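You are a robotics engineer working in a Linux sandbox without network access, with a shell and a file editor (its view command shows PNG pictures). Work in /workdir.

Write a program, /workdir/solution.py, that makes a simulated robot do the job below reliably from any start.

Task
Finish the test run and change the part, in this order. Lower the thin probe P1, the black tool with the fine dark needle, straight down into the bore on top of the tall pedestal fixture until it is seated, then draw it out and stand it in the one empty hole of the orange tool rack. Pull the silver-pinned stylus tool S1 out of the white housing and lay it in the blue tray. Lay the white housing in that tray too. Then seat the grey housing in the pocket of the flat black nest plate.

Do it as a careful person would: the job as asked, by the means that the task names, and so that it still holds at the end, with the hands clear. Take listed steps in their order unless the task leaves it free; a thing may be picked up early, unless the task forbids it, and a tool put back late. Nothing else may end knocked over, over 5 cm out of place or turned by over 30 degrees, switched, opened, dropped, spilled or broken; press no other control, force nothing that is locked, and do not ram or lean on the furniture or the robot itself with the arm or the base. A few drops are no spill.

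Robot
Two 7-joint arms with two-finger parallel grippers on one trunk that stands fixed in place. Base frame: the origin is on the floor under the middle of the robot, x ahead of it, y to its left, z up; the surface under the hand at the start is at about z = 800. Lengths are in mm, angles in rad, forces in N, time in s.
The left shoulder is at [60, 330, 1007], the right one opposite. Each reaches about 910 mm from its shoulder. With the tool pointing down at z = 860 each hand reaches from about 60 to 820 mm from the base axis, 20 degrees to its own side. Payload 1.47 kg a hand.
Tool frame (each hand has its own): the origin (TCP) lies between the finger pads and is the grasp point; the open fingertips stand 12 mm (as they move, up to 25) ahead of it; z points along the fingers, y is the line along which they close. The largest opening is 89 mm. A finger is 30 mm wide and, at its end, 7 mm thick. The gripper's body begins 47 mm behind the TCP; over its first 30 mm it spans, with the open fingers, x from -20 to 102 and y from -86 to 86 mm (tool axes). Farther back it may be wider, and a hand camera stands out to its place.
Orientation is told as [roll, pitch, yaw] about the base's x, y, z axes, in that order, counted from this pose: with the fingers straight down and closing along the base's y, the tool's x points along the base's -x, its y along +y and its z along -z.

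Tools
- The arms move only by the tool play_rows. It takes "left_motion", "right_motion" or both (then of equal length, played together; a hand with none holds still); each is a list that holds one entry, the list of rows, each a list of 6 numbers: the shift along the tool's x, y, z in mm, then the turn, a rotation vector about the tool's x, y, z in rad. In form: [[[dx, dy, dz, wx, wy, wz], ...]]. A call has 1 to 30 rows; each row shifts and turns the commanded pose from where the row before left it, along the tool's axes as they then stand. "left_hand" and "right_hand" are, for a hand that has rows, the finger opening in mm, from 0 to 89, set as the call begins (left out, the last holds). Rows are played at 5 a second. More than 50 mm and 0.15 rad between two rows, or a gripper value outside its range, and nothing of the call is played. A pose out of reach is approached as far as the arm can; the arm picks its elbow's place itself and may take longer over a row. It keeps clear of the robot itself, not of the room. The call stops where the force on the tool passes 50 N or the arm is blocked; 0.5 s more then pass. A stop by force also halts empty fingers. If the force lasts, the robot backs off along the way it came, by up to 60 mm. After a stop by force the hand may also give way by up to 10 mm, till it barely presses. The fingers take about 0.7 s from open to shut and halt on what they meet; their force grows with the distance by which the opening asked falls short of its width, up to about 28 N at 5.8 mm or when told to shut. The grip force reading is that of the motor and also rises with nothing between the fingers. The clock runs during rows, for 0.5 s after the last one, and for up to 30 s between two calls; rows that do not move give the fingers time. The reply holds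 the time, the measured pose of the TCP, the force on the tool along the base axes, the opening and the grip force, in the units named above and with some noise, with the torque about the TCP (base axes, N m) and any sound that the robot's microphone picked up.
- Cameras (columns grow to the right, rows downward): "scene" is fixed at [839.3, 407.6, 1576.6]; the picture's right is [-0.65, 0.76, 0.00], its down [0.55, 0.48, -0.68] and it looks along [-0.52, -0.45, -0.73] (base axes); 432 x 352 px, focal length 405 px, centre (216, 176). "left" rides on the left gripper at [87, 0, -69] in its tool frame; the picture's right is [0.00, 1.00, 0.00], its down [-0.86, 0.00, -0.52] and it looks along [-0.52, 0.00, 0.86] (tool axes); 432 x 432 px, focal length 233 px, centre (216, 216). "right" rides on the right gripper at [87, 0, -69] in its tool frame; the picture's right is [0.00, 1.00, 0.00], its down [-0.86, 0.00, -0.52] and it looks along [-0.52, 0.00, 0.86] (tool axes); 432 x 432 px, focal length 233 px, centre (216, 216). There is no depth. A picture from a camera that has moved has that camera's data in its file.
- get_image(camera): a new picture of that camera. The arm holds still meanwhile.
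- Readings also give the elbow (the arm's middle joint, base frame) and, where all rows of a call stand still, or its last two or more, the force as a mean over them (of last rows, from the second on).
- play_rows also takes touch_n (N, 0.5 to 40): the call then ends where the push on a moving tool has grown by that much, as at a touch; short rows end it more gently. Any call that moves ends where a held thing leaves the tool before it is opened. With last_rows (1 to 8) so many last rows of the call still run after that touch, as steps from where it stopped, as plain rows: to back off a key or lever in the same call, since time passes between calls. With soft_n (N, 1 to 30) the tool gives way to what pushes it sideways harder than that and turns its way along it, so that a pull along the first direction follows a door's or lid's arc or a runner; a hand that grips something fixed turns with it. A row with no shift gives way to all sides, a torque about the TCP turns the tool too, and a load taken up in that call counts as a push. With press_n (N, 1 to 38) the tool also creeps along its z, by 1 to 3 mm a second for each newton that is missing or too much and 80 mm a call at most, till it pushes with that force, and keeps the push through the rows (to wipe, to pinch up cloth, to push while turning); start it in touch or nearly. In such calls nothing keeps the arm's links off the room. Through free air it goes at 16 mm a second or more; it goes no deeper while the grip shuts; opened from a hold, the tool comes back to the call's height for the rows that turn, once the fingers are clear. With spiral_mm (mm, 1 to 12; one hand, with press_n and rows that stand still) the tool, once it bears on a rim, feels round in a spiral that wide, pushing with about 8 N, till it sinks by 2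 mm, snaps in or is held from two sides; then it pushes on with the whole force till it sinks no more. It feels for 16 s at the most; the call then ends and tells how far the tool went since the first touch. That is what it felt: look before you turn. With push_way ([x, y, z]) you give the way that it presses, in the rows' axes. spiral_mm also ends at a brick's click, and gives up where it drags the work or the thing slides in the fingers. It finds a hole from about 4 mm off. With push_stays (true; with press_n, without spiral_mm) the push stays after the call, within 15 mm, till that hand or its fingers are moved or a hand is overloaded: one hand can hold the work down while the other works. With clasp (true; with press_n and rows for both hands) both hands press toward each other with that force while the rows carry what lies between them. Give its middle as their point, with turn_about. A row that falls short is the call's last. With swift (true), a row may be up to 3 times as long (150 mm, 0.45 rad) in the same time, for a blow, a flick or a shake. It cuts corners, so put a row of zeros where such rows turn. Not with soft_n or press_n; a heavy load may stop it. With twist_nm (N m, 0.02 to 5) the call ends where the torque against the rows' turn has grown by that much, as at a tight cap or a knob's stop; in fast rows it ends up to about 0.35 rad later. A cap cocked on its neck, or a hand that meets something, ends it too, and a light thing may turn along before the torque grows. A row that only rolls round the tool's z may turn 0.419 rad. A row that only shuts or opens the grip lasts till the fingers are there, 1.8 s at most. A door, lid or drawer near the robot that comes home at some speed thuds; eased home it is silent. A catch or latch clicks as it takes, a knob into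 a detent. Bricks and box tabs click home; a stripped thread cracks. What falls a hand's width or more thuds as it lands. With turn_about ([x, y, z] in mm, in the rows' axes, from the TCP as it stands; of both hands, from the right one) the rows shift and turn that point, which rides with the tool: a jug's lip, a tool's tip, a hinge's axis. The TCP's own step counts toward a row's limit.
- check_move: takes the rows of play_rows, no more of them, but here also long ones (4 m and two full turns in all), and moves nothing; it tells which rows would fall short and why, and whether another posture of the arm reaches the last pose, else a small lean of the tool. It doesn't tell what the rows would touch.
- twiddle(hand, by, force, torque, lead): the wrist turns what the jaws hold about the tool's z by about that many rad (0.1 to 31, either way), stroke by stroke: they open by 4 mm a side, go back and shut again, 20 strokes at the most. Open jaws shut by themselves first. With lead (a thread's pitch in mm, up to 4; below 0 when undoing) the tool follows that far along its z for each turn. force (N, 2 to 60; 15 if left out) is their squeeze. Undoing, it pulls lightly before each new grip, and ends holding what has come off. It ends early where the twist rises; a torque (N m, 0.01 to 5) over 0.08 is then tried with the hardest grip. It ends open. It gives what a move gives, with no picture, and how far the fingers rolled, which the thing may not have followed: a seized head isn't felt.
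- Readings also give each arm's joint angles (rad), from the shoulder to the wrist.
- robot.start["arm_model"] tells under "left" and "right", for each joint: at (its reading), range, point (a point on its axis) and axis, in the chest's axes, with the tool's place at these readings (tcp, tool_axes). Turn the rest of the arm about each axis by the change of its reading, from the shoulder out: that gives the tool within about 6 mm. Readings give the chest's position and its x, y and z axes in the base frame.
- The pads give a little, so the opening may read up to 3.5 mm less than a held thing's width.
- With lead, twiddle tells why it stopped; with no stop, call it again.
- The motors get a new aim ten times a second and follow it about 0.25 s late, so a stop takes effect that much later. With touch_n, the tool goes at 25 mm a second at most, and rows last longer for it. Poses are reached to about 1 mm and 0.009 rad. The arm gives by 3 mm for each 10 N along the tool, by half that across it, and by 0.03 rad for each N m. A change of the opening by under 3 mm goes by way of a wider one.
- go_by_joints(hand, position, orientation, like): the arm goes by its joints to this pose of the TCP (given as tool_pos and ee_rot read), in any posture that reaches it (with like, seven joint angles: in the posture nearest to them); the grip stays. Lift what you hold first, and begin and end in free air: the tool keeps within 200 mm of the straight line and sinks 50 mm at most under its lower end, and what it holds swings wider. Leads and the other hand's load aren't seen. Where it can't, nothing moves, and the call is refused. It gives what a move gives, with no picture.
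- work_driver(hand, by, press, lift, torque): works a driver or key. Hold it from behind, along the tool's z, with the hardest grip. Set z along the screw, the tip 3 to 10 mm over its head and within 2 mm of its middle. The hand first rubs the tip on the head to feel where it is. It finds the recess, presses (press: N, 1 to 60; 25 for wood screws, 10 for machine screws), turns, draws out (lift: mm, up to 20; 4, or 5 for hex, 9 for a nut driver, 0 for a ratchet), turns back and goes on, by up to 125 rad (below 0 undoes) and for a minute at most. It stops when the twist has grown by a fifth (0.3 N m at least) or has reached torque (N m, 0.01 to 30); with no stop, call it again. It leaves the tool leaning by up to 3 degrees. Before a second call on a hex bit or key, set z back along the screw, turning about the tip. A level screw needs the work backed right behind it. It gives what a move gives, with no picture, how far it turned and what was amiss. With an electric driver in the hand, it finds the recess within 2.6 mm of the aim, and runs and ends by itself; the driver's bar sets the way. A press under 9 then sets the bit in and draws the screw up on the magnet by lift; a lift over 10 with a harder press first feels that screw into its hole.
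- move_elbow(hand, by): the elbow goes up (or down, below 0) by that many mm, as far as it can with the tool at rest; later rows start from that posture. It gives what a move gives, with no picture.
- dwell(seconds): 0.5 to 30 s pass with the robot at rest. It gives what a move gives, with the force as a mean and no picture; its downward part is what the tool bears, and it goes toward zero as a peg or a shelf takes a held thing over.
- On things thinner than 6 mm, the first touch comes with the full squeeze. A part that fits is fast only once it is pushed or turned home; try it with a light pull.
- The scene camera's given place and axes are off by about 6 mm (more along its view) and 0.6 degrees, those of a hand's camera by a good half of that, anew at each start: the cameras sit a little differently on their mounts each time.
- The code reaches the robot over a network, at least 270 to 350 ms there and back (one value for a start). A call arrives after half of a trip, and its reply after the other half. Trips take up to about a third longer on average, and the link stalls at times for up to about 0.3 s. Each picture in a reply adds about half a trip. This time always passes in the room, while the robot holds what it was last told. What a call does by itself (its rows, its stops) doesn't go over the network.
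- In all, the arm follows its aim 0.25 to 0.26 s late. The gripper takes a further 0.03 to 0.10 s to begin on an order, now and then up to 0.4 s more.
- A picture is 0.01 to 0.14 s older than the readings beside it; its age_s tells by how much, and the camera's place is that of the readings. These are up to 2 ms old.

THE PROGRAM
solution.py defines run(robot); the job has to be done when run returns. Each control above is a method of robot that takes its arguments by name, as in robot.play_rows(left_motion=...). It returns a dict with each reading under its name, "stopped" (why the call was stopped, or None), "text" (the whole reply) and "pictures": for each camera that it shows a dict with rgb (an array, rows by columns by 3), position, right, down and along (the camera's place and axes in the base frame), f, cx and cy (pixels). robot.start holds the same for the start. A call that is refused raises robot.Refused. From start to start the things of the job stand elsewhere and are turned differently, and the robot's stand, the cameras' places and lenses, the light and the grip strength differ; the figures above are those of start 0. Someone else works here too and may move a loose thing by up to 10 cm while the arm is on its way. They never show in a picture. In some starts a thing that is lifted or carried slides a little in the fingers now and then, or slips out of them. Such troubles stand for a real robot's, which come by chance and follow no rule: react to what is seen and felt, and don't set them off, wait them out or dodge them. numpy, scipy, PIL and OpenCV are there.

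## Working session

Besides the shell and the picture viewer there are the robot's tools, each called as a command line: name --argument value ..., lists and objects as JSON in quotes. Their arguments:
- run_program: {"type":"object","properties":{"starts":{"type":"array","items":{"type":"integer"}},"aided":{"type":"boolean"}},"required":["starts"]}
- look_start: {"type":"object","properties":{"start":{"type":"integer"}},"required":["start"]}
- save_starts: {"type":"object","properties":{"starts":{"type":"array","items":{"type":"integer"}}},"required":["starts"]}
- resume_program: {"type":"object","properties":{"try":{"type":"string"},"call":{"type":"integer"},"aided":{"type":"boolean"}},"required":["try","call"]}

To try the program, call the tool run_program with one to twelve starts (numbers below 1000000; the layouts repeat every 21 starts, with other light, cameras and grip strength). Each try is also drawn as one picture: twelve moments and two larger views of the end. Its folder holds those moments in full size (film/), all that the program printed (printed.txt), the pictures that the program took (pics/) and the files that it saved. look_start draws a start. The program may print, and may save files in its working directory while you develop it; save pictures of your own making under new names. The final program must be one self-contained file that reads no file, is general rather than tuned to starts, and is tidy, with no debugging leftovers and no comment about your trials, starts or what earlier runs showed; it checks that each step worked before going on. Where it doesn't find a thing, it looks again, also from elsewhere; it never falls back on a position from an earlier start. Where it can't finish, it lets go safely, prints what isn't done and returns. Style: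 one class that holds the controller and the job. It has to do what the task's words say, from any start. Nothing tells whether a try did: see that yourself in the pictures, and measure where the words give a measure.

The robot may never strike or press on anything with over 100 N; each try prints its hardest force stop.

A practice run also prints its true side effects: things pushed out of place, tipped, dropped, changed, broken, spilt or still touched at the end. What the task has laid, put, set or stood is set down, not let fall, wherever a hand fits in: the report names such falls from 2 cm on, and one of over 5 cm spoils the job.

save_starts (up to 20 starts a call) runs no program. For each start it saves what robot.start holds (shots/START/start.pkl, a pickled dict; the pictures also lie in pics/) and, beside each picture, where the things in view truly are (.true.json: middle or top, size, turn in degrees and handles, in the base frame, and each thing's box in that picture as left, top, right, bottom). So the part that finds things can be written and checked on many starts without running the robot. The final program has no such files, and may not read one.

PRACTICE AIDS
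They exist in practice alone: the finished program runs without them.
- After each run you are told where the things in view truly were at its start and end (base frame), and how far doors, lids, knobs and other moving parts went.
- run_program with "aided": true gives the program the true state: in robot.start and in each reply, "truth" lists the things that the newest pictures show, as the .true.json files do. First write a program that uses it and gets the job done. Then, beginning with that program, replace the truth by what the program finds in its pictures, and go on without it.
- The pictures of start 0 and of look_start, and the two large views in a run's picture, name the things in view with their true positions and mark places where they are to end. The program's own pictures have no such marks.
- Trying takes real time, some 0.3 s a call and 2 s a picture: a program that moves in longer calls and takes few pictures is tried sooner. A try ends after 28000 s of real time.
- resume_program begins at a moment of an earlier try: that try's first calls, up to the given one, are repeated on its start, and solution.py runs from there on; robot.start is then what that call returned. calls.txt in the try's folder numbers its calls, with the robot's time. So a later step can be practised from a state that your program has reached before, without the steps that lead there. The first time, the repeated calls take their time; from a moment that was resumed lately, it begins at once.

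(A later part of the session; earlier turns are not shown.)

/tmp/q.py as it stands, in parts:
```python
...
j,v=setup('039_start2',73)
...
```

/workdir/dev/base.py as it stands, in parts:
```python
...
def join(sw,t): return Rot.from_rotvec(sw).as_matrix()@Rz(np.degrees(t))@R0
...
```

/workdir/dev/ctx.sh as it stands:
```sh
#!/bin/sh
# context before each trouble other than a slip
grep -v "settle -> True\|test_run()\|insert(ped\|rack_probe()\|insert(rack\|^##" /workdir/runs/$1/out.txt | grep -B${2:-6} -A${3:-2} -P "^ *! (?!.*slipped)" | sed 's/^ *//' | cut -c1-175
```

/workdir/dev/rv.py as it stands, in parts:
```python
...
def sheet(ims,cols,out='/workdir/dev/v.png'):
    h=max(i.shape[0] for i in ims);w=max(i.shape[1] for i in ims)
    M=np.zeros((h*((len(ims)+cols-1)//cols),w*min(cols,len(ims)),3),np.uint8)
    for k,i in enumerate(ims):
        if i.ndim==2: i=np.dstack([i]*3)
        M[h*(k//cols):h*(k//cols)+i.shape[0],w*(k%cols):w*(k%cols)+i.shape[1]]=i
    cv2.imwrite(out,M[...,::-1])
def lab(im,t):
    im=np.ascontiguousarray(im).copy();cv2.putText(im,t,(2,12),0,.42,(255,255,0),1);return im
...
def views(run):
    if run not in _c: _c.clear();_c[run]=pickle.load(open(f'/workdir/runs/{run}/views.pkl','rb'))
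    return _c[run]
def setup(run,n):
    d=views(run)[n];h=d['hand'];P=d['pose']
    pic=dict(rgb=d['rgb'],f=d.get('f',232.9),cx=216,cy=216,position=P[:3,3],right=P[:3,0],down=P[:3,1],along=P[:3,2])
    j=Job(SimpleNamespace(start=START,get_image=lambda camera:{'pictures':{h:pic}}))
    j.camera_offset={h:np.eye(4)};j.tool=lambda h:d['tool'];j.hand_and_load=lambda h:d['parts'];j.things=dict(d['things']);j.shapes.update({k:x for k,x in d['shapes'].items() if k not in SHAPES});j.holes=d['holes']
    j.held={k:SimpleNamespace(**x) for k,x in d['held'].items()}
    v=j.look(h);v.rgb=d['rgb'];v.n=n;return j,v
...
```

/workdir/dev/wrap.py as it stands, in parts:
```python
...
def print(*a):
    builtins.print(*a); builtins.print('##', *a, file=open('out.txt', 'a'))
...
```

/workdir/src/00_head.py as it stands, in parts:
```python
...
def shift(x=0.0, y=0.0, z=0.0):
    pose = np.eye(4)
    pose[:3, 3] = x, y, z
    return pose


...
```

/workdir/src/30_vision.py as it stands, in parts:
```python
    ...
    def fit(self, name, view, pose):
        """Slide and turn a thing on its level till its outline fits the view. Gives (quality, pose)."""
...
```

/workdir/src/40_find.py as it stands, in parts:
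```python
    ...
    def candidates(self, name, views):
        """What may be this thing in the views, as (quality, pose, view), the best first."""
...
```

run_program --starts '[216,217,218,219,220,221,222,223,224,225,226,227]'

```text
start 216: the program ran to its end; ended at 756 s after 413 calls; force stops 0; side effects: none; picture: runs/043_start216/film.png
truly, at the start (base frame, mm): thin probe tool middle [597.0, 17.0, 810.0], turned -164.0 degrees; pedestal fixture bore top [647.0, 91.0, 850.0], turned -90.0 degrees; left tool rack hole top [400.0, 254.0, 804.0], turned -90.0 degrees; stylus tool middle [689.0, -94.0, 843.0], turned -84.0 degrees; blue parts tray top [400.0, -180.0, 803.0], turned -90.0 degrees; reader housing middle [684.0, -78.0, 814.0], turned -90.0 degrees; reader housing middle [265.0, 218.0, 807.0], turned 46.0 degrees; nest plate pocket top [684.0, -78.0, 807.0], turned -90.0 degrees; stylus tool middle [400.0, 146.0, 838.0], turned -90.0 degrees; thick probe tool middle [400.0, 199.0, 837.0], turned -90.0 degrees; tool rack middle [400.0, 200.0, 820.0], turned -90.0 degrees; parts tray middle [400.0, -180.0, 807.0], turned -90.0 degrees; pedestal fixture middle [647.0, 91.0, 841.0], turned -90.0 degrees; key tool middle [700.0, 294.0, 850.0], turned -90.0 degrees; nest plate middle [684.0, -78.0, 805.0], turned -90.0 degrees
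truly, at the end (base frame, mm): thin probe tool middle [400.0, 253.0, 837.0], turned -45.0 degrees; pedestal fixture bore top [647.0, 91.0, 850.0], turned -90.0 degrees; left tool rack hole top [400.0, 254.0, 804.0], turned -90.0 degrees; stylus tool middle [400.0, -224.0, 814.0], turned -180.0 degrees; blue parts tray top [400.0, -180.0, 803.0], turned -90.0 degrees; reader housing middle [400.0, -143.0, 811.0], turned -90.0 degrees; reader housing middle [684.0, -77.0, 814.0], turned 90.0 degrees; nest plate pocket top [684.0, -78.0, 807.0], turned -90.0 degrees; memory card middle [268.0, -590.0, 820.0], turned -90.0 degrees; memory card middle [240.0, -590.0, 820.0], turned -90.0 degrees; thick probe tool middle [400.0, 199.0, 837.0], turned -90.0 degrees; memory card middle [212.0, -590.0, 820.0], turned -90.0 degrees; card stand middle [240.0, -590.0, 807.0], turned -90.0 degrees; tool rack middle [400.0, 200.0, 820.0], turned -90.0 degrees; stylus tool middle [400.0, 146.0, 838.0], turned -90.0 degrees; first block dowel pin middle [290.0, -700.0, 825.0], slid to 0.0 (shut 0.0, open 12.0)
truly, parts that move: slotted core turns from 0 (shut) to 90 (open) degrees: 0 at the start, 0 to 0 on the way, 0 at the end; first block dowel pin slides from 0 (shut) to 12 (open) mm: 0 at the start, 0 to 0 on the way, 0 at the end
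While seating probe P1 in the pedestal's bore: the probe slipped out of the fingers
While seating probe P1 in the pedestal's bore: the probe's needle is not seen
While seating probe P1 in the pedestal's bore: the probe's needle is not seen
The job is done.

start 217: the program ran to its end; ended at 485 s after 271 calls; force stops 0; side effects: none; picture: runs/043_start217/film.png
truly, at the start (base frame, mm): thin probe tool middle [597.0, -33.0, 810.0], turned -164.0 degrees; pedestal fixture bore top [647.0, 41.0, 850.0], turned -90.0 degrees; left tool rack hole top [400.0, 204.0, 804.0], turned -90.0 degrees; stylus tool middle [689.0, -144.0, 843.0], turned -84.0 degrees; blue parts tray top [400.0, -230.0, 803.0], turned -90.0 degrees; reader housing middle [684.0, -127.0, 814.0], turned -90.0 degrees; reader housing middle [219.0, 82.0, 807.0], turned 8.0 degrees; nest plate pocket top [684.0, -127.0, 807.0], turned -90.0 degrees; stylus tool middle [400.0, 96.0, 838.0], turned -90.0 degrees; thick probe tool middle [400.0, 149.0, 837.0], turned -90.0 degrees; tool rack middle [400.0, 150.0, 820.0], turned -90.0 degrees; parts tray middle [400.0, -230.0, 807.0], turned -90.0 degrees; pedestal fixture middle [647.0, 41.0, 841.0], turned -90.0 degrees; key tool middle [700.0, 244.0, 850.0], turned -90.0 degrees
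truly, at the end (base frame, mm): thin probe tool middle [399.0, 205.0, 837.0], turned -45.0 degrees; pedestal fixture bore top [646.0, 41.0, 850.0], turned -90.0 degrees; left tool rack hole top [400.0, 204.0, 804.0], turned -90.0 degrees; stylus tool middle [400.0, -187.0, 814.0], turned 1.0 degrees; blue parts tray top [400.0, -230.0, 803.0], turned -90.0 degrees; reader housing middle [401.0, -268.0, 811.0], turned -90.0 degrees; reader housing middle [685.0, -128.0, 814.0], turned 90.0 degrees; nest plate pocket top [684.0, -127.0, 807.0], turned -90.0 degrees; memory card middle [268.0, -640.0, 820.0], turned -90.0 degrees; parts tray middle [400.0, -230.0, 807.0], turned -90.0 degrees; memory card middle [240.0, -640.0, 820.0], turned -90.0 degrees; memory card middle [212.0, -640.0, 820.0], turned -90.0 degrees; card stand middle [240.0, -640.0, 807.0], turned -90.0 degrees; thick probe tool middle [400.0, 149.0, 837.0], turned -90.0 degrees; tool rack middle [400.0, 150.0, 820.0], turned -90.0 degrees; stylus tool middle [400.0, 96.0, 838.0], turned -90.0 degrees
truly, parts that move: slotted core turns from 0 (shut) to 90 (open) degrees: 0 at the start, 0 to 0 on the way, 0 at the end
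The job is done.

start 218: the program ran to its end; ended at 498 s after 278 calls; force stops 0; side effects: none; picture: runs/043_start218/film.png
truly, at the start (base frame, mm): thin probe tool middle [597.0, 67.0, 810.0], turned -164.0 degrees; pedestal fixture bore top [647.0, 141.0, 850.0], turned -90.0 degrees; left tool rack hole top [400.0, 304.0, 804.0], turned -90.0 degrees; stylus tool middle [689.0, -44.0, 843.0], turned -84.0 degrees; blue parts tray top [400.0, -130.0, 803.0], turned -90.0 degrees; reader housing middle [684.0, -28.0, 814.0], turned -90.0 degrees; reader housing middle [421.0, 61.0, 807.0], turned -154.0 degrees; nest plate pocket top [684.0, -28.0, 807.0], turned -90.0 degrees; parts tray middle [400.0, -130.0, 807.0], turned -90.0 degrees; stylus tool middle [400.0, 196.0, 838.0], turned -90.0 degrees; thick probe tool middle [400.0, 249.0, 837.0], turned -90.0 degrees; tool rack middle [400.0, 250.0, 820.0], turned -90.0 degrees; pedestal fixture middle [647.0, 141.0, 841.0], turned -90.0 degrees; nest plate middle [684.0, -28.0, 805.0], turned -90.0 degrees
truly, at the end (base frame, mm): thin probe tool middle [401.0, 304.0, 837.0], turned -46.0 degrees; pedestal fixture bore top [647.0, 141.0, 850.0], turned -90.0 degrees; left tool rack hole top [400.0, 304.0, 804.0], turned -90.0 degrees; stylus tool middle [401.0, -173.0, 814.0], turned 179.0 degrees; blue parts tray top [400.0, -130.0, 803.0], turned -90.0 degrees; reader housing middle [401.0, -92.0, 811.0], turned -90.0 degrees; reader housing middle [684.0, -27.0, 814.0], turned -90.0 degrees; nest plate pocket top [684.0, -27.0, 807.0], turned -91.0 degrees; memory card middle [268.0, -540.0, 820.0], turned -90.0 degrees; thick probe tool middle [400.0, 249.0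, 837.0], turned -90.0 degrees; memory card middle [240.0, -540.0, 820.0], turned -90.0 degrees; memory card middle [212.0, -540.0, 820.0], turned -90.0 degrees; card stand middle [240.0, -540.0, 807.0], turned -90.0 degrees; tool rack middle [400.0, 250.0, 820.0], turned -90.0 degrees; stylus tool middle [400.0, 196.0, 838.0], turned -90.0 degrees; first block dowel pin middle [290.0, -650.0, 825.0], slid to 0.0 (shut 0.0, open 12.0)
truly, parts that move: slotted core turns from 0 (shut) to 90 (open) degrees: 0 at the start, 0 to 0 on the way, 0 at the end; first block dowel pin slides from 0 (shut) to 12 (open) mm: 0 at the start, 0 to 0 on the way, 0 at the end
The job is done.

start 219: the program ran to its end; ended at 644 s after 353 calls; force stops 0; side effects: none; picture: runs/043_start219/film.png
truly, at the start (base frame, mm): thin probe tool middle [597.0, 17.0, 810.0], turned -164.0 degrees; pedestal fixture bore top [647.0, 91.0, 850.0], turned -90.0 degrees; left tool rack hole top [400.0, 254.0, 804.0], turned -90.0 degrees; stylus tool middle [689.0, -94.0, 843.0], turned -84.0 degrees; blue parts tray top [400.0, -180.0, 803.0], turned -90.0 degrees; reader housing middle [684.0, -78.0, 814.0], turned -90.0 degrees; reader housing middle [416.0, -22.0, 807.0], turned 87.0 degrees; nest plate pocket top [684.0, -78.0, 807.0], turned -90.0 degrees; thick probe tool middle [400.0, 199.0, 837.0], turned -90.0 degrees; stylus tool middle [400.0, 146.0, 838.0], turned -90.0 degrees; tool rack middle [400.0, 200.0, 820.0], turned -90.0 degrees; parts tray middle [400.0, -180.0, 807.0], turned -90.0 degrees; pedestal fixture middle [647.0, 91.0, 841.0], turned -90.0 degrees; key tool middle [700.0, 294.0, 850.0], turned -90.0 degrees; rotary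 fixture middle [700.0, 284.0, 820.0], turned -90.0 degrees
truly, at the end (base frame, mm): thin probe tool middle [400.0, 254.0, 837.0], turned 135.0 degrees; pedestal fixture bore top [647.0, 92.0, 850.0], turned -90.0 degrees; left tool rack hole top [400.0, 254.0, 804.0], turned -90.0 degrees; stylus tool middle [401.0, -223.0, 814.0], turned 179.0 degrees; blue parts tray top [400.0, -180.0, 803.0], turned -90.0 degrees; reader housing middle [400.0, -143.0, 811.0], turned -90.0 degrees; reader housing middle [681.0, -78.0, 814.0], turned 90.0 degrees; nest plate pocket top [682.0, -77.0, 807.0], turned -90.0 degrees; memory card middle [268.0, -590.0, 820.0], turned -90.0 degrees; memory card middle [240.0, -590.0, 820.0], turned -90.0 degrees; thick probe tool middle [400.0, 199.0, 837.0], turned -90.0 degrees; memory card middle [212.0, -590.0, 820.0], turned -90.0 degrees; card stand middle [240.0, -590.0, 807.0], turned -90.0 degrees; tool rack middle [400.0, 200.0, 820.0], turned -90.0 degrees; stylus tool middle [400.0, 146.0, 838.0], turned -90.0 degrees; first block dowel pin middle [290.0, -700.0, 825.0], slid to 0.0 (shut 0.0, open 12.0)
truly, parts that move: slotted core turns from 0 (shut) to 90 (open) degrees: 0 at the start, 0 to 0 on the way, 0 at the end; scale power key slides from 0 (shut) to 1 (open) mm: -0 at the start, -0 to -0 on the way, -0 at the end; first block dowel pin slides from 0 (shut) to 12 (open) mm: 0 at the start, 0 to 0 on the way, 0 at the end
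While standing P1 in the rack: the probe slipped out of the fingers
The job is done.

start 220: the program ran to its end; ended at 547 s after 314 calls; force stops 0; side effects: none; picture: runs/043_start220/film.png
truly, at the start (base frame, mm): thin probe tool middle [597.0, 17.0, 810.0], turned -164.0 degrees; pedestal fixture bore top [647.0, 91.0, 850.0], turned -90.0 degrees; left tool rack hole top [400.0, 254.0, 804.0], turned -90.0 degrees; stylus tool middle [689.0, -94.0, 843.0], turned -84.0 degrees; blue parts tray top [400.0, -180.0, 803.0], turned -90.0 degrees; reader housing middle [684.0, -77.0, 814.0], turned -90.0 degrees; reader housing middle [408.0, 48.0, 807.0], turned -83.0 degrees; nest plate pocket top [684.0, -77.0, 807.0], turned -90.0 degrees; stylus tool middle [400.0, 146.0, 838.0], turned -90.0 degrees; thick probe tool middle [400.0, 199.0, 837.0], turned -90.0 degrees; tool rack middle [400.0, 200.0, 820.0], turned -90.0 degrees; pedestal fixture middle [647.0, 91.0, 841.0], turned -90.0 degrees; key tool middle [700.0, 294.0, 850.0], turned -90.0 degrees; parts tray middle [400.0, -180.0, 807.0], turned -90.0 degrees; rotary fixture middle [700.0, 284.0, 820.0], turned -90.0 degrees; nest plate middle [684.0, -77.0, 805.0], turned -90.0 degrees
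truly, at the end (base frame, mm): thin probe tool middle [400.0, 254.0, 837.0], turned -45.0 degrees; pedestal fixture bore top [647.0, 91.0, 850.0], turned -90.0 degrees; left tool rack hole top [400.0, 254.0, 804.0], turned -90.0 degrees; stylus tool middle [399.0, -225.0, 814.0], turned -180.0 degrees; blue parts tray top [400.0, -180.0, 803.0], turned -90.0 degrees; reader housing middle [401.0, -142.0, 811.0], turned -90.0 degrees; reader housing middle [685.0, -77.0, 814.0], turned -90.0 degrees; nest plate pocket top [684.0, -77.0, 807.0], turned -90.0 degrees; memory card middle [268.0, -590.0, 820.0], turned -90.0 degrees; memory card middle [240.0, -590.0, 820.0], turned -90.0 degrees; thick probe tool middle [400.0, 199.0, 837.0], turned -90.0 degrees; memory card middle [212.0, -590.0, 820.0], turned -90.0 degrees; card stand middle [240.0, -590.0, 807.0], turned -90.0 degrees; tool rack middle [400.0, 200.0, 820.0], turned -90.0 degrees; stylus tool middle [400.0, 146.0, 838.0], turned -90.0 degrees; first block dowel pin middle [290.0, -700.0, 825.0], slid to 0.0 (shut 0.0, open 12.0)
truly, parts that move: slotted core turns from 0 (shut) to 90 (open) degrees: 0 at the start, 0 to 0 on the way, 0 at the end; first block dowel pin slides from 0 (shut) to 12 (open) mm: 0 at the start, 0 to 0 on the way, 0 at the end
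While seating the grey housing in the nest plate: the grey housing is not in the right hand
The job is done.

start 221: the program ran to its end; ended at 558 s after 300 calls; force stops 0; side effects: none; picture: runs/043_start221/film.png
truly, at the start (base frame, mm): thin probe tool middle [597.0, -33.0, 810.0], turned -164.0 degrees; pedestal fixture bore top [647.0, 41.0, 850.0], turned -90.0 degrees; left tool rack hole top [400.0, 204.0, 804.0], turned -90.0 degrees; stylus tool middle [689.0, -144.0, 843.0], turned -84.0 degrees; blue parts tray top [400.0, -230.0, 803.0], turned -90.0 degrees; reader housing middle [684.0, -128.0, 814.0], turned -90.0 degrees; reader housing middle [286.0, 35.0, 807.0], turned -115.0 degrees; nest plate pocket top [684.0, -128.0, 807.0], turned -90.0 degrees; stylus tool middle [400.0, 96.0, 838.0], turned -90.0 degrees; thick probe tool middle [400.0, 149.0, 837.0], turned -90.0 degrees; tool rack middle [400.0, 150.0, 820.0], turned -90.0 degrees; parts tray middle [400.0, -230.0, 807.0], turned -90.0 degrees; pedestal fixture middle [647.0, 41.0, 841.0], turned -90.0 degrees; nest plate middle [684.0, -128.0, 805.0], turned -90.0 degrees; key tool middle [700.0, 244.0, 850.0], turned -90.0 degrees
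truly, at the end (base frame, mm): thin probe tool middle [401.0, 203.0, 837.0], turned -45.0 degrees; pedestal fixture bore top [647.0, 40.0, 850.0], turned -90.0 degrees; left tool rack hole top [400.0, 204.0, 804.0], turned -90.0 degrees; stylus tool middle [401.0, -187.0, 814.0], turned 0.0 degrees; blue parts tray top [400.0, -230.0, 803.0], turned -90.0 degrees; reader housing middle [400.0, -267.0, 811.0], turned -90.0 degrees; reader housing middle [684.0, -128.0, 814.0], turned -90.0 degrees; nest plate pocket top [684.0, -127.0, 807.0], turned -90.0 degrees; memory card middle [268.0, -640.0, 820.0], turned -90.0 degrees; parts tray middle [400.0, -230.0, 807.0], turned -90.0 degrees; memory card middle [240.0, -640.0, 820.0], turned -90.0 degrees; memory card middle [212.0, -640.0, 820.0], turned -90.0 degrees; card stand middle [240.0, -640.0, 807.0], turned -90.0 degrees; thick probe tool middle [400.0, 149.0, 837.0], turned -90.0 degrees; tool rack middle [400.0, 150.0, 820.0], turned -90.0 degrees; stylus tool middle [400.0, 95.0, 838.0], turned -90.0 degrees
truly, parts that move: slotted core turns from 0 (shut) to 90 (open) degrees: 0 at the start, 0 to 0 on the way, 0 at the end; scale power key slides from 0 (shut) to 1 (open) mm: -0 at the start, -0 to -0 on the way, -0 at the end
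The job is done.

start 222: the program ran to its end; ended at 560 s after 306 calls; force stops 0; side effects: none; picture: runs/043_start222/film.png
truly, at the start (base frame, mm): thin probe tool middle [597.0, -33.0, 810.0], turned -164.0 degrees; pedestal fixture bore top [647.0, 41.0, 850.0], turned -90.0 degrees; left tool rack hole top [400.0, 204.0, 804.0], turned -90.0 degrees; stylus tool middle [689.0, -144.0, 843.0], turned -84.0 degrees; blue parts tray top [400.0, -230.0, 803.0], turned -90.0 degrees; reader housing middle [684.0, -128.0, 814.0], turned -90.0 degrees; reader housing middle [274.0, 26.0, 807.0], turned 15.0 degrees; nest plate pocket top [684.0, -128.0, 807.0], turned -90.0 degrees; thick probe tool middle [400.0, 149.0, 837.0], turned -90.0 degrees; stylus tool middle [400.0, 96.0, 838.0], turned -90.0 degrees; parts tray middle [400.0, -230.0, 807.0], turned -90.0 degrees; tool rack middle [400.0, 150.0, 820.0], turned -90.0 degrees; nest plate middle [684.0, -128.0, 805.0], turned -90.0 degrees; pedestal fixture middle [647.0, 41.0, 841.0], turned -90.0 degrees; key tool middle [700.0, 244.0, 850.0], turned -90.0 degrees
truly, at the end (base frame, mm): thin probe tool middle [400.0, 204.0, 837.0], turned -45.0 degrees; pedestal fixture bore top [646.0, 42.0, 850.0], turned -90.0 degrees; left tool rack hole top [400.0, 204.0, 804.0], turned -90.0 degrees; stylus tool middle [400.0, -273.0, 814.0], turned -180.0 degrees; blue parts tray top [400.0, -230.0, 803.0], turned -90.0 degrees; reader housing middle [400.0, -193.0, 811.0], turned -90.0 degrees; reader housing middle [684.0, -128.0, 814.0], turned 90.0 degrees; nest plate pocket top [684.0, -128.0, 807.0], turned -90.0 degrees; memory card middle [268.0, -640.0,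 820.0], turned -90.0 degrees; parts tray middle [400.0, -230.0, 807.0], turned -90.0 degrees; memory card middle [240.0, -640.0, 820.0], turned -90.0 degrees; memory card middle [212.0, -640.0, 820.0], turned -90.0 degrees; card stand middle [240.0, -640.0, 807.0], turned -90.0 degrees; thick probe tool middle [400.0, 149.0, 837.0], turned -90.0 degrees; hex peg middle [410.0, 715.0, 834.0], turned -90.0 degrees; check weight middle [260.0, 710.0, 835.0], turned -90.0 degrees
truly, parts that move: slotted core turns from 0 (shut) to 90 (open) degrees: 0 at the start, 0 to 0 on the way, 0 at the end
While seating the grey housing in the nest plate: the grey housing is not in the right hand
The job is done.

start 223: the program ran to its end; ended at 483 s after 274 calls; force stops 0; side effects: none; picture: runs/043_start223/film.png
truly, at the start (base frame, mm): thin probe tool middle [597.0, 67.0, 810.0], turned -164.0 degrees; pedestal fixture bore top [647.0, 141.0, 850.0], turned -90.0 degrees; left tool rack hole top [400.0, 304.0, 804.0], turned -90.0 degrees; stylus tool middle [689.0, -44.0, 843.0], turned -84.0 degrees; blue parts tray top [400.0, -130.0, 803.0], turned -90.0 degrees; reader housing middle [684.0, -27.0, 814.0], turned -90.0 degrees; reader housing middle [374.0, 101.0, 807.0], turned -33.0 degrees; nest plate pocket top [684.0, -27.0, 807.0], turned -90.0 degrees; stylus tool middle [400.0, 196.0, 838.0], turned -90.0 degrees; parts tray middle [400.0, -130.0, 807.0], turned -90.0 degrees; thick probe tool middle [400.0, 249.0, 837.0], turned -90.0 degrees; tool rack middle [400.0, 250.0, 820.0], turned -90.0 degrees; pedestal fixture middle [647.0, 141.0, 841.0], turned -90.0 degrees
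truly, at the end (base frame, mm): thin probe tool middle [400.0, 305.0, 837.0], turned -45.0 degrees; pedestal fixture bore top [647.0, 141.0, 850.0], turned -90.0 degrees; left tool rack hole top [400.0, 304.0, 804.0], turned -90.0 degrees; stylus tool middle [401.0, -174.0, 814.0], turned 180.0 degrees; blue parts tray top [399.0, -130.0, 803.0], turned -90.0 degrees; reader housing middle [399.0, -91.0, 811.0], turned -90.0 degrees; reader housing middle [683.0, -27.0, 814.0], turned -90.0 degrees; nest plate pocket top [684.0, -27.0, 807.0], turned -90.0 degrees; memory card middle [268.0, -540.0, 820.0], turned -90.0 degrees; thick probe tool middle [400.0, 249.0, 837.0], turned -90.0 degrees; memory card middle [240.0, -540.0, 820.0], turned -90.0 degrees; memory card middle [212.0, -540.0, 820.0], turned -90.0 degrees; card stand middle [240.0, -540.0, 807.0], turned -90.0 degrees; tool rack middle [400.0, 250.0, 820.0], turned -90.0 degrees; stylus tool middle [400.0, 196.0, 838.0], turned -90.0 degrees; first block dowel pin middle [290.0, -650.0, 825.0], slid to 0.0 (shut 0.0, open 12.0)
truly, parts that move: slotted core turns from 0 (shut) to 90 (open) degrees: 0 at the start, 0 to 0 on the way, 0 at the end; first block dowel pin slides from 0 (shut) to 12 (open) mm: 0 at the start, 0 to 0 on the way, 0 at the end
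The job is done.

start 224: the program ran to its end; ended at 534 s after 309 calls; force stops 0; side effects: none; picture: runs/043_start224/film.png
truly, at the start (base frame, mm): thin probe tool middle [597.0, -33.0, 810.0], turned -164.0 degrees; pedestal fixture bore top [647.0, 41.0, 850.0], turned -90.0 degrees; left tool rack hole top [400.0, 204.0, 804.0], turned -90.0 degrees; stylus tool middle [689.0, -144.0, 843.0], turned -84.0 degrees; blue parts tray top [400.0, -230.0, 803.0], turned -90.0 degrees; reader housing middle [684.0, -127.0, 814.0], turned -90.0 degrees; reader housing middle [233.0, 85.0, 807.0], turned -70.0 degrees; nest plate pocket top [684.0, -127.0, 807.0], turned -90.0 degrees; stylus tool middle [400.0, 96.0, 838.0], turned -90.0 degrees; thick probe tool middle [400.0, 149.0, 837.0], turned -90.0 degrees; tool rack middle [400.0, 150.0, 820.0], turned -90.0 degrees; parts tray middle [400.0, -230.0, 807.0], turned -90.0 degrees; pedestal fixture middle [647.0, 41.0, 841.0], turned -90.0 degrees; key tool middle [700.0, 244.0, 850.0], turned -90.0 degrees; rotary fixture middle [700.0, 234.0, 820.0], turned -90.0 degrees
truly, at the end (base frame, mm): thin probe tool middle [400.0, 205.0, 837.0], turned -45.0 degrees; pedestal fixture bore top [647.0, 41.0, 850.0], turned -90.0 degrees; left tool rack hole top [400.0, 204.0, 804.0], turned -90.0 degrees; stylus tool middle [400.0, -186.0, 814.0], turned 0.0 degrees; blue parts tray top [400.0, -230.0, 803.0], turned -90.0 degrees; reader housing middle [401.0, -267.0, 811.0], turned -90.0 degrees; reader housing middle [684.0, -127.0, 814.0], turned -90.0 degrees; nest plate pocket top [684.0, -127.0, 807.0], turned -90.0 degrees; memory card middle [268.0, -640.0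, 820.0], turned -90.0 degrees; parts tray middle [400.0, -230.0, 807.0], turned -90.0 degrees; memory card middle [240.0, -640.0, 820.0], turned -90.0 degrees; memory card middle [212.0, -640.0, 820.0], turned -90.0 degrees; card stand middle [240.0, -640.0, 807.0], turned -90.0 degrees; thick probe tool middle [400.0, 149.0, 837.0], turned -90.0 degrees; tool rack middle [400.0, 150.0, 820.0], turned -90.0 degrees; stylus tool middle [400.0, 96.0, 838.0], turned -90.0 degrees
truly, parts that move: slotted core turns from 0 (shut) to 90 (open) degrees: 0 at the start, 0 to 0 on the way, 0 at the end
While seating probe P1 in the pedestal's bore: the probe is not in the right hand
The job is done.

start 225: the program ran to its end; ended at 645 s after 363 calls; force stops 0; side effects: none; picture: runs/043_start225/film.png
truly, at the start (base frame, mm): thin probe tool middle [597.0, 67.0, 810.0], turned -164.0 degrees; pedestal fixture bore top [647.0, 141.0, 850.0], turned -90.0 degrees; left tool rack hole top [400.0, 304.0, 804.0], turned -90.0 degrees; stylus tool middle [689.0, -44.0, 843.0], turned -84.0 degrees; blue parts tray top [400.0, -130.0, 803.0], turned -90.0 degrees; reader housing middle [684.0, -27.0, 814.0], turned -90.0 degrees; reader housing middle [272.0, 131.0, 807.0], turned -143.0 degrees; nest plate pocket top [684.0, -27.0, 807.0], turned -90.0 degrees; thick probe tool middle [400.0, 249.0, 837.0], turned -90.0 degrees; stylus tool middle [400.0, 196.0, 838.0], turned -90.0 degrees; parts tray middle [400.0, -130.0, 807.0], turned -90.0 degrees; tool rack middle [400.0, 250.0, 820.0], turned -90.0 degrees; pedestal fixture middle [647.0, 141.0, 841.0], turned -90.0 degrees; nest plate middle [684.0, -27.0, 805.0], turned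 -90.0 degrees; key tool middle [700.0, 344.0, 850.0], turned -90.0 degrees; rotary fixture middle [700.0, 334.0, 820.0], turned -90.0 degrees
truly, at the end (base frame, mm): thin probe tool middle [401.0, 303.0, 837.0], turned -45.0 degrees; pedestal fixture bore top [646.0, 141.0, 850.0], turned -90.0 degrees; left tool rack hole top [400.0, 304.0, 804.0], turned -90.0 degrees; stylus tool middle [400.0, -169.0, 814.0], turned -180.0 degrees; blue parts tray top [400.0, -130.0, 803.0], turned -90.0 degrees; reader housing middle [400.0, -92.0, 811.0], turned -90.0 degrees; reader housing middle [681.0, -27.0, 814.0], turned -90.0 degrees; nest plate pocket top [682.0, -27.0, 807.0], turned -90.0 degrees; memory card middle [268.0, -540.0, 820.0], turned -90.0 degrees; thick probe tool middle [400.0, 249.0, 837.0], turned -90.0 degrees; memory card middle [240.0, -540.0, 820.0], turned -90.0 degrees; memory card middle [212.0, -540.0, 820.0], turned -90.0 degrees; card stand middle [240.0, -540.0, 807.0], turned -90.0 degrees; tool rack middle [400.0, 250.0, 820.0], turned -90.0 degrees; stylus tool middle [400.0, 196.0, 838.0], turned -90.0 degrees; first block dowel pin middle [290.0, -650.0, 825.0], slid to 0.0 (shut 0.0, open 12.0)
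truly, parts that move: slotted core turns from 0 (shut) to 90 (open) degrees: 0 at the start, 0 to 0 on the way, 0 at the end; first block dowel pin slides from 0 (shut) to 12 (open) mm: 0 at the start, 0 to 0 on the way, 0 at the end
While laying the white housing in the tray: the white housing slipped out of the fingers
While laying the white housing in the tray: the white housing slipped out of the fingers
While seating the grey housing in the nest plate: the grey housing slipped out of the fingers
The job is done.

start 226: the program ran to its end; ended at 982 s after 544 calls; force stops 0; side effects: none; picture: runs/043_start226/film.png
truly, at the start (base frame, mm): thin probe tool middle [597.0, -33.0, 810.0], turned -164.0 degrees; pedestal fixture bore top [647.0, 41.0, 850.0], turned -90.0 degrees; left tool rack hole top [400.0, 204.0, 804.0], turned -90.0 degrees; stylus tool middle [689.0, -144.0, 843.0], turned -84.0 degrees; blue parts tray top [400.0, -230.0, 803.0], turned -90.0 degrees; reader housing middle [684.0, -128.0, 814.0], turned -90.0 degrees; reader housing middle [296.0, 140.0, 807.0], turned 23.0 degrees; nest plate pocket top [684.0, -128.0, 807.0], turned -90.0 degrees; stylus tool middle [400.0, 96.0, 838.0], turned -90.0 degrees; thick probe tool middle [400.0, 149.0, 837.0], turned -90.0 degrees; parts tray middle [400.0, -230.0, 807.0], turned -90.0 degrees; tool rack middle [400.0, 150.0, 820.0], turned -90.0 degrees; pedestal fixture middle [647.0, 41.0, 841.0], turned -90.0 degrees
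truly, at the end (base frame, mm): thin probe tool middle [399.0, 204.0, 837.0], turned -45.0 degrees; pedestal fixture bore top [647.0, 41.0, 850.0], turned -90.0 degrees; left tool rack hole top [399.0, 205.0, 804.0], turned -90.0 degrees; stylus tool middle [399.0, -273.0, 814.0], turned 180.0 degrees; blue parts tray top [399.0, -230.0, 803.0], turned -90.0 degrees; reader housing middle [398.0, -194.0, 811.0], turned -90.0 degrees; reader housing middle [684.0, -128.0, 814.0], turned 90.0 degrees; nest plate pocket top [684.0, -128.0, 807.0], turned -90.0 degrees; memory card middle [268.0, -640.0, 820.0], turned -90.0 degrees; parts tray middle [399.0, -230.0, 807.0], turned -90.0 degrees; memory card middle [240.0, -640.0, 820.0], turned -90.0 degrees; memory card middle [212.0, -640.0, 820.0], turned -90.0 degrees; card stand middle [240.0, -640.0, 807.0], turned -90.0 degrees; thick probe tool middle [400.0, 150.0, 837.0], turned -90.0 degrees; hex peg middle [410.0, 715.0, 834.0], turned -90.0 degrees; check weight middle [260.0, 710.0, 835.0], turned -90.0 degrees
truly, parts that move: slotted core turns from 0 (shut) to 90 (open) degrees: 0 at the start, 0 to 0 on the way, 0 at the end
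While seating probe P1 in the pedestal's bore: the probe slipped out of the fingers
While seating probe P1 in the pedestal's bore: the probe slipped out of the fingers
While standing P1 in the rack: the probe slipped out of the fingers
While seating the grey housing in the nest plate: the grey housing slipped out of the fingers
While seating the grey housing in the nest plate: the grey housing slipped out of the fingers
The job is done.

start 227: the program ran to its end; ended at 917 s after 512 calls; force stops 0; side effects: none; picture: runs/043_start227/film.png
truly, at the start (base frame, mm): thin probe tool middle [597.0, 17.0, 810.0], turned -164.0 degrees; pedestal fixture bore top [647.0, 91.0, 850.0], turned -90.0 degrees; left tool rack hole top [400.0, 254.0, 804.0], turned -90.0 degrees; stylus tool middle [689.0, -94.0, 843.0], turned -84.0 degrees; blue parts tray top [400.0, -180.0, 803.0], turned -90.0 degrees; reader housing middle [684.0, -78.0, 814.0], turned -90.0 degrees; reader housing middle [207.0, 109.0, 807.0], turned -129.0 degrees; nest plate pocket top [684.0, -78.0, 807.0], turned -90.0 degrees; stylus tool middle [400.0, 146.0, 838.0], turned -90.0 degrees; thick probe tool middle [400.0, 199.0, 837.0], turned -90.0 degrees; tool rack middle [400.0, 200.0, 820.0], turned -90.0 degrees; parts tray middle [400.0, -180.0, 807.0], turned -90.0 degrees; pedestal fixture middle [647.0, 91.0, 841.0], turned -90.0 degrees; key tool middle [700.0, 294.0, 850.0], turned -90.0 degrees
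truly, at the end (base frame, mm): thin probe tool middle [400.0, 255.0, 837.0], turned -45.0 degrees; pedestal fixture bore top [646.0, 91.0, 850.0], turned -90.0 degrees; left tool rack hole top [400.0, 254.0, 804.0], turned -90.0 degrees; stylus tool middle [398.0, -221.0, 814.0], turned -180.0 degrees; blue parts tray top [400.0, -180.0, 803.0], turned -90.0 degrees; reader housing middle [398.0, -143.0, 811.0], turned -91.0 degrees; reader housing middle [684.0, -78.0, 814.0], turned -90.0 degrees; nest plate pocket top [684.0, -78.0, 807.0], turned -90.0 degrees; memory card middle [268.0, -590.0, 820.0], turned -90.0 degrees; memory card middle [240.0, -590.0, 820.0], turned -90.0 degrees; thick probe tool middle [400.0, 199.0, 837.0], turned -90.0 degrees; memory card middle [212.0, -590.0, 820.0], turned -90.0 degrees; card stand middle [240.0, -590.0, 807.0], turned -90.0 degrees; tool rack middle [400.0, 200.0, 820.0], turned -90.0 degrees; stylus tool middle [400.0, 146.0, 838.0], turned -90.0 degrees; first block dowel pin middle [290.0, -700.0, 825.0], slid to 0.0 (shut 0.0, open 12.0)
truly, parts that move: slotted core turns from 0 (shut) to 90 (open) degrees: 0 at the start, 0 to 0 on the way, 0 at the end; first block dowel pin slides from 0 (shut) to 12 (open) mm: 0 at the start, 0 to 0 on the way, 0 at the end
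While finding the things on the bench: the stylus is not seen in the white housing
While seating probe P1 in the pedestal's bore: the probe slipped out of the fingers
While seating probe P1 in the pedestal's bore: the probe slipped out of the fingers
While standing P1 in the rack: the probe slipped out of the fingers
While seating the grey housing in the nest plate: the grey housing slipped out of the fingers
The job is done.
```

```bash
cd /workdir; sed -n '1,/test_run/p' runs/043_start227/out.txt | sed 's/^ *//' | cut -c1-190 | head -40; echo; dev/ctx.sh 043_start216 7 8 | head -50
```

```text
0 learn_bench()
0 survey()
30 survey -> [view0 view1] 
30 candidates(pedestal [view0 view1]) -> [[0.93 <648.3 94.6 800.0|x88.9 z0 t180.0> view3] [0.69 <694.9 275.5 800.0|x91.2 z0 t180.0> view2]] 
68 calibrate left -> None [-0.2  2.4 -2.7] zoom 0.979
111 calibrate right -> None [-2.8  0.1  0.2] zoom 0.996
111 candidates(white housing [view0 view1]) -> [[1.00 <688.0 -75.6 800.0|x90.6 z0 t180.0> view0] [1.00 <205.2 108.8 800.0|x51.4 z0 t180.0> view2]] 
124 stands_in(stylus white housing view16) -> False 0.06 None
124 confirm(white housing view16) -> True 0.88 <206.0 105.0 807.0|x51.6 z0 t180.0>
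128 stands_in(stylus white housing view17) -> False 0.03 None
128 confirm(white housing view17) -> True 0.92 <206.0 106.2 807.0|x51.1 z0 t180.0>
! learn_bench the stylus is not seen in the white housing w 88.7 88.7
## While finding the things on the bench: the stylus is not seen in the white housing
128 learn_bench()
128 survey()
160 survey -> [view18 view19] 
160 candidates(pedestal [view18 view19]) -> [[0.90 <647.0 90.9 800.0|x88.4 z0 t180.0> view21] [0.72 <700.3 278.8 800.0|x89.6 z0 t180.0> view21]] 
197 calibrate left -> None [-0.6  2.7 -3. ] zoom 0.981
240 calibrate right -> None [-3.   0.5  1. ] zoom 0.994
240 candidates(white housing [view18 view19]) -> [[1.00 <688.2 -76.3 800.0|x89.1 z0 t180.0> view18] [1.00 <205.3 108.7 800.0|x51.2 z0 t180.0> view20]] 
251 stands_in(stylus white housing view34) -> True 0.99 <688.9 -93.4 866.5|x6.4 z-102 t0.0>
251 candidates(rack [view18 view19]) -> [[1.00 <398.2 199.8 800.0|x89.8 z0 t180.0> view20]] 
251 candidates(tray [view18 view19]) -> [[1.00 <400.2 -180.2 800.0|x89.7 z0 t180.0> view19]] 
251 candidates(key fixture [view18 view19]) -> [[0.96 <703.4 285.9 800.0|x89.7 z0 t180.0> view20] [0.59 <405.2 -122.3 803.5|x-0.2 z0 t180.0> view19]] 
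251 candidates(grey housing [view18 view19]) -> [[1.00 <205.3 110.4 800.0|x50.8 z0 t180.0> view18] [0.67 <415.2 -134.9 803.5|x89.7 z0 t180.0> view19]] 
251 candidates(probe [view18 view19]) -> [[0.98 <602.7 -6.2 810.0|x107.0 z107 t90.0> view21] [0.49 <700.5 -529.3 810.0|x-76.8 z-77 t90.0> view18]] 
251 test_run()

243 confirm(probe view22) -> True 0.82 <502.2 -9.9 810.0|x108.7 z109 t90.0>
253 sink -> True err [ 0.6 -0.4  1.6] F [0.2, 0.4, -0.3] low 803.56
257 close_on(probe right <493.2 17.1 826.9|x108.7 z-116 t0.2>) -> None w 12.8 f 27.8 G <-28.4 0.0 17.0|x0.0 z0 t89.9>
259 pick -> right 
259 hand_over()
284 close_on(probe left <540.5 -77.9 859.0|x11.1 z-84 t54.5>) -> None w 19.1 f 27.4 G <-3.9 0.0 19.9|x90.0 z0 t168.6>
304 confirm(pedestal view23) -> True 0.76 <646.5 90.8 800.0|x90.0 z0 t180.0>
! sight_needle the probe's needle is not seen w 0.0 18.8
319 confirm(pedestal view26) -> True 0.78 <646.4 90.6 800.0|x90.0 z0 t180.0>
! sight_needle the probe's needle is not seen w 0.0 18.8
325 put_aside(left)
325 put(left)
350 sink -> True err [ 0.4  0.1 -8.9] F [-0.3, 0.6, -0.4] low 791.55
353 pick(probe)
367 confirm(probe view29) -> False 0.31 <500.4 -19.8 810.0|x90.1 z90 t90.0>
371 confirm(probe view30) -> False 0.00 <500.4 -19.8 810.0|x90.1 z90 t90.0>
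371 find(probe)
378 candidates(probe [view31]) -> [[0.74 <492.7 2.4 810.0|x97.2 z97 t90.0> view31]] 
```

```bash
cd /workdir && cat > dev/t25.py <<'E'
from rv import *
ims=[]
run='043_start227'
for n in (0,2): ims.append(lab(views(run)[n]['rgb'],'227 %d'%n))
run='043_start216'
for n in (22,23,24,25,29,31): ims.append(lab((255*(views(run)[n]['rgb']/255)**.7).astype(np.uint8),'216 %d'%n))
sheet(ims,4)
E
cd dev; python t25.py; sed -n '/test_run/,/hand_over/p' ../runs/043_start216/out.txt | grep -v "settle -> T" | sed 's/^ *//' | cut -c1-170 | sed -n 8,24p; grep -B6 "close_on(probe left <540.5" ../runs/043_start216/out.txt | cut -c1-150
```

```text
166 hand_over()
170 test_run()
170 insert(pedestal)
170 find(probe)
179 candidates(probe [view18]) -> [[0.64 <551.3 -46.1 809.0|x40.6 z0 t180.0> view18]] 
186 candidates(probe [view19]) -> [[0.65 <551.6 -45.8 809.0|x41.1 z0 t180.0> view19]] 
186 pick(probe)
186 pick(probe)
196 confirm(probe view20) -> True 0.63 <551.3 -46.8 809.0|x40.9 z0 t180.0>
206 sink -> True err [ 0.5 -0.2  2.4] F [0.0, -0.5, -0.5] low 806.13
210 close_on(probe right <549.7 -47.8 830.5|x40.7 z41 t24.8>) -> None w 41.5 f 11.0 G <-7.3 0.0 20.3|x-0.0 z0 t24.8>
212 pick -> right 
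212 put_aside(right)
212 put(right)
227 line -> False err [0.1 0.2 1.9] 0.1 F [-0.1, 0.4, -0.4]
227 sink -> False err [0.2 0.  6.4] F [-0.1, 0.4, -0.4] low 791.26
230 pick(probe)
    256 settle -> True err [-0.   0.5 -0. ] 0.2 F [-0.5, -0.3, 0.2]
    257 close_on(probe right <493.2 17.1 826.9|x108.7 z-116 t0.2>) -> None w 12.8 f 27.8 G <-28.4 0.0 17.0|x0.0 z0 t89.9>
   259 pick -> right 
   259 hand_over()
    275 settle -> True err [-0.6  0.2  0.2] 0.1 F [0.3, 0.6, 0.5]
    282 settle -> True err [ 0.6  0.4 -0. ] 0.4 F [0.6, 4.7, -1.8]
    284 close_on(probe left <540.5 -77.9 859.0|x11.1 z-84 t54.5>) -> None w 19.1 f 27.4 G <-3.9 0.0 19.9|x90.0 z0 t168.6>
```

View /workdir/dev/v.png

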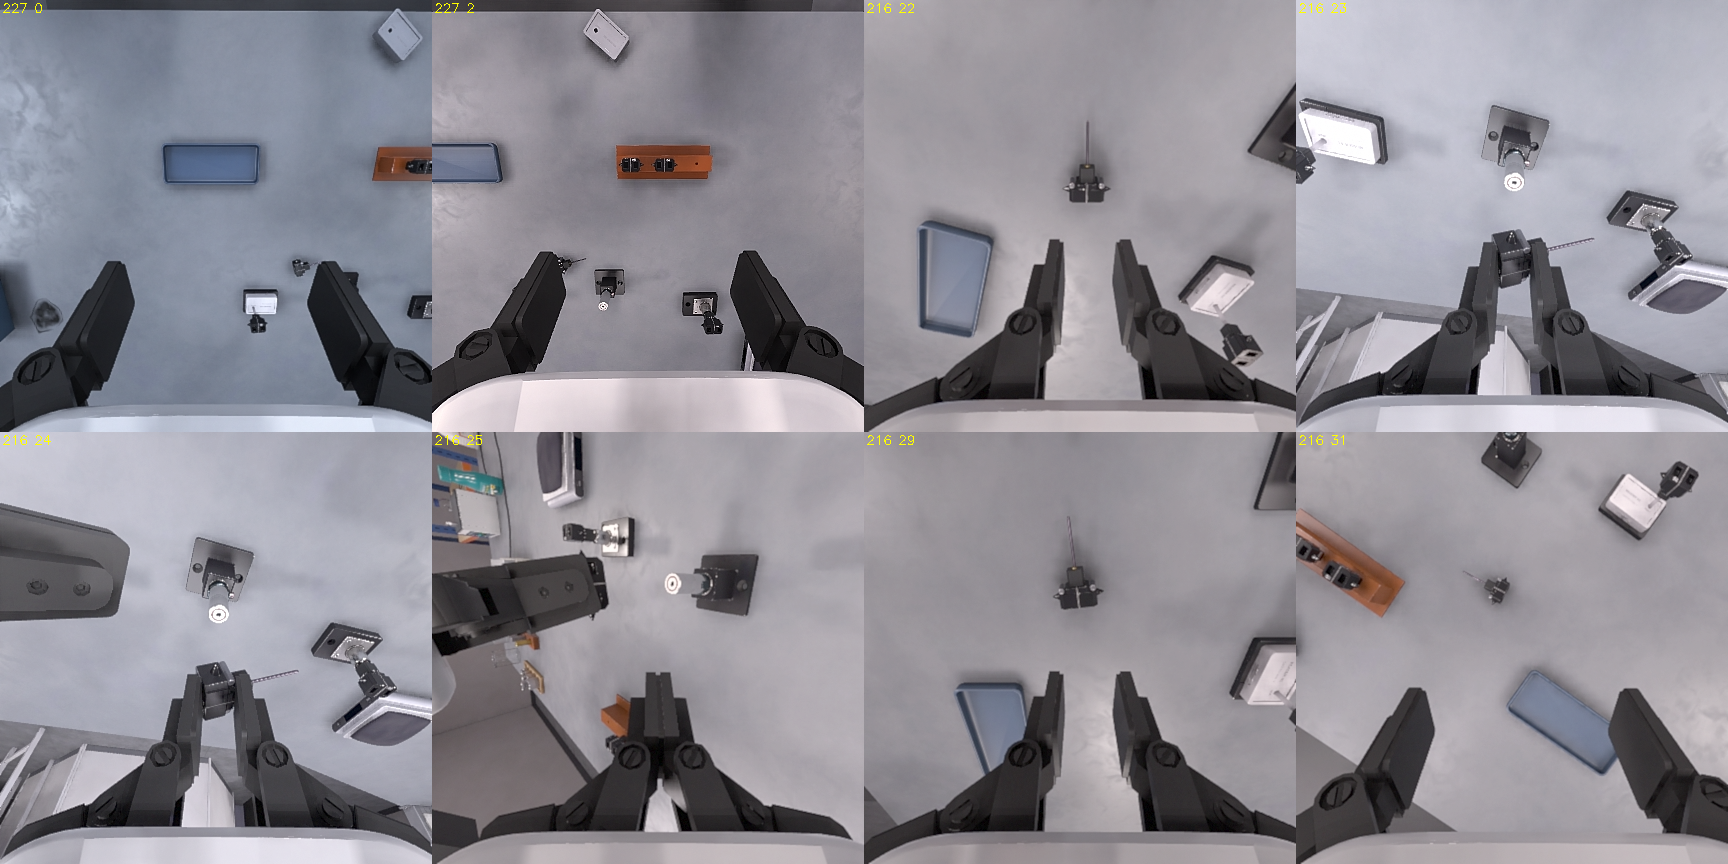

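```bash
cd /workdir && cat > dev/t26.py <<'E'
import rv
from rv import *
from multiprocessing import Pool
def one(run):
    V=[setup(run,n) for n in range(4)]; j=V[0][0]; V=[v for _,v in V]; j.things={}
    o=[]
    for q,p,v in j.candidates('white housing',V):
        p=j.fit('white housing',v,shift(z=7)@p)[1]
        qs=[j.fit('nest',w,shift(z=-7)@p)[0] for w in V]
        o.append('%s %.2f n%.2f %s'%('W' if p[0,3]>670 and abs(p[1,3]+77)<60 else 'x(%d %d)'%tuple(p[:2,3]),q,qs[v.n],np.round(qs,2)))
    return run[4:]+' '+' | '.join(o)
runs=[os.path.basename(p) for p in sorted(glob.glob('/workdir/runs/04[123]_*'))]
for l in Pool(4).map(one,runs): print(l)
E
cd dev; OMP_NUM_THREADS=1 python t26.py
```

```text
start101 W 1.00 n0.58 [0.58 0.6  0.   0.61] | x(215 111) 0.98 n0.50 [0.43 0.   0.5  0.  ]
start109 W 1.00 n0.55 [0.55 0.54 0.   0.59]
start112 W 1.00 n0.64 [0.57 0.64 0.   0.64] | x(227 73) 0.98 n0.37 [0.37 0.   0.35 0.  ]
start113 W 0.96 n0.61 [0.64 0.58 0.   0.61]
start200 W 1.00 n0.58 [0.58 0.45 0.   0.66]
start201 W 1.00 n0.56 [0.56 0.5  0.   0.56]
start202 W 0.96 n0.58 [0.62 0.53 0.   0.58]
start203 W 1.00 n0.58 [0.58 0.57 0.   0.71] | x(666 -140) 0.45 n0.26 [0.47 0.3  0.   0.26]
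start204 x(271 133) 1.00 n0.32 [0.42 0.   0.32 0.48] | W 0.98 n0.60 [0.62 0.54 0.   0.6 ]
start205 W 1.00 n0.48 [0.48 0.49 0.   0.62] | x(298 133) 0.99 n0.22 [0.22 0.   0.28 0.36]
start206 W 1.00 n0.60 [0.6  0.57 0.   0.56] | x(205 107) 1.00 n0.44 [0.46 0.   0.44 0.  ]
start207 x(202 92) 0.99 n0.43 [0.3  0.   0.43 0.  ] | W 0.94 n0.60 [0.57 0.56 0.   0.6 ]
start208 W 1.00 n0.45 [0.45 0.42 0.   0.66] | x(263 -203) 0.61 n0.44 [0.24 0.44 0.   0.  ]
start209 x(427 -90) 1.00 n0.21 [0.21 0.32 0.27 0.  ] | W 1.00 n0.55 [0.55 0.57 0.   0.61] | x(692 -149) 0.48 n0.40 [0.43 0.54 0.   0.4 ]
start210 W 1.00 n0.59 [0.59 0.58 0.   0.64] | x(298 131) 1.00 n0.46 [0.46 0.   0.31 0.38]
start211 W 1.00 n0.60 [0.6  0.65 0.   0.59] | x(349 173) 0.89 n0.38 [0.38 0.   0.2  0.36]
start212 W 1.00 n0.55 [0.55 0.58 0.   0.6 ] | x(257 166) 0.99 n0.31 [0.36 0.   0.31 0.61]
start213 W 1.00 n0.61 [0.61 0.64 0.   0.63] | x(353 -56) 0.99 n0.29 [0.29 0.45 0.34 0.  ]
start214 W 1.00 n0.55 [0.55 0.59 0.   0.63]
start215 W 1.00 n0.60 [0.6  0.45 0.   0.62] | x(258 -182) 0.85 n0.48 [0.35 0.48 0.   0.  ]
start216 W 1.00 n0.58 [0.58 0.56 0.   0.61]
start217 W 1.00 n0.51 [0.51 0.38 0.   0.74] | x(219 76) 0.99 n0.37 [0.37 0.   0.39 0.  ]
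start218 W 0.94 n0.63 [0.63 0.56 0.   0.61]
start219 W 1.00 n0.56 [0.56 0.54 0.   0.59]
start220 W 1.00 n0.56 [0.56 0.56 0.   0.58]
start221 W 1.00 n0.38 [0.38 0.38 0.   0.67] | x(283 27) 0.98 n0.30 [0.3  0.   0.33 0.36]
start222 W 1.00 n0.46 [0.46 0.56 0.   0.6 ] | x(275 32) 0.92 n0.39 [0.39 0.   0.33 0.39]
start223 x(375 94) 0.99 n0.34 [0.34 0.   0.28 0.34] | W 0.98 n0.56 [0.61 0.58 0.   0.56]
start224 W 1.00 n0.57 [0.57 0.61 0.   0.67]
start225 x(276 135) 0.99 n0.37 [0.41 0.   0.37 0.49] | W 0.97 n0.60 [0.61 0.57 0.   0.6 ]
start226 W 1.00 n0.50 [0.5  0.59 0.   0.61] | x(301 138) 0.99 n0.45 [0.38 0.   0.31 0.45]
start227 W 1.00 n0.58 [0.58 0.59 0.   0.74] | x(211 109) 0.96 n0.45 [0.41 0.   0.45 0.  ]
```

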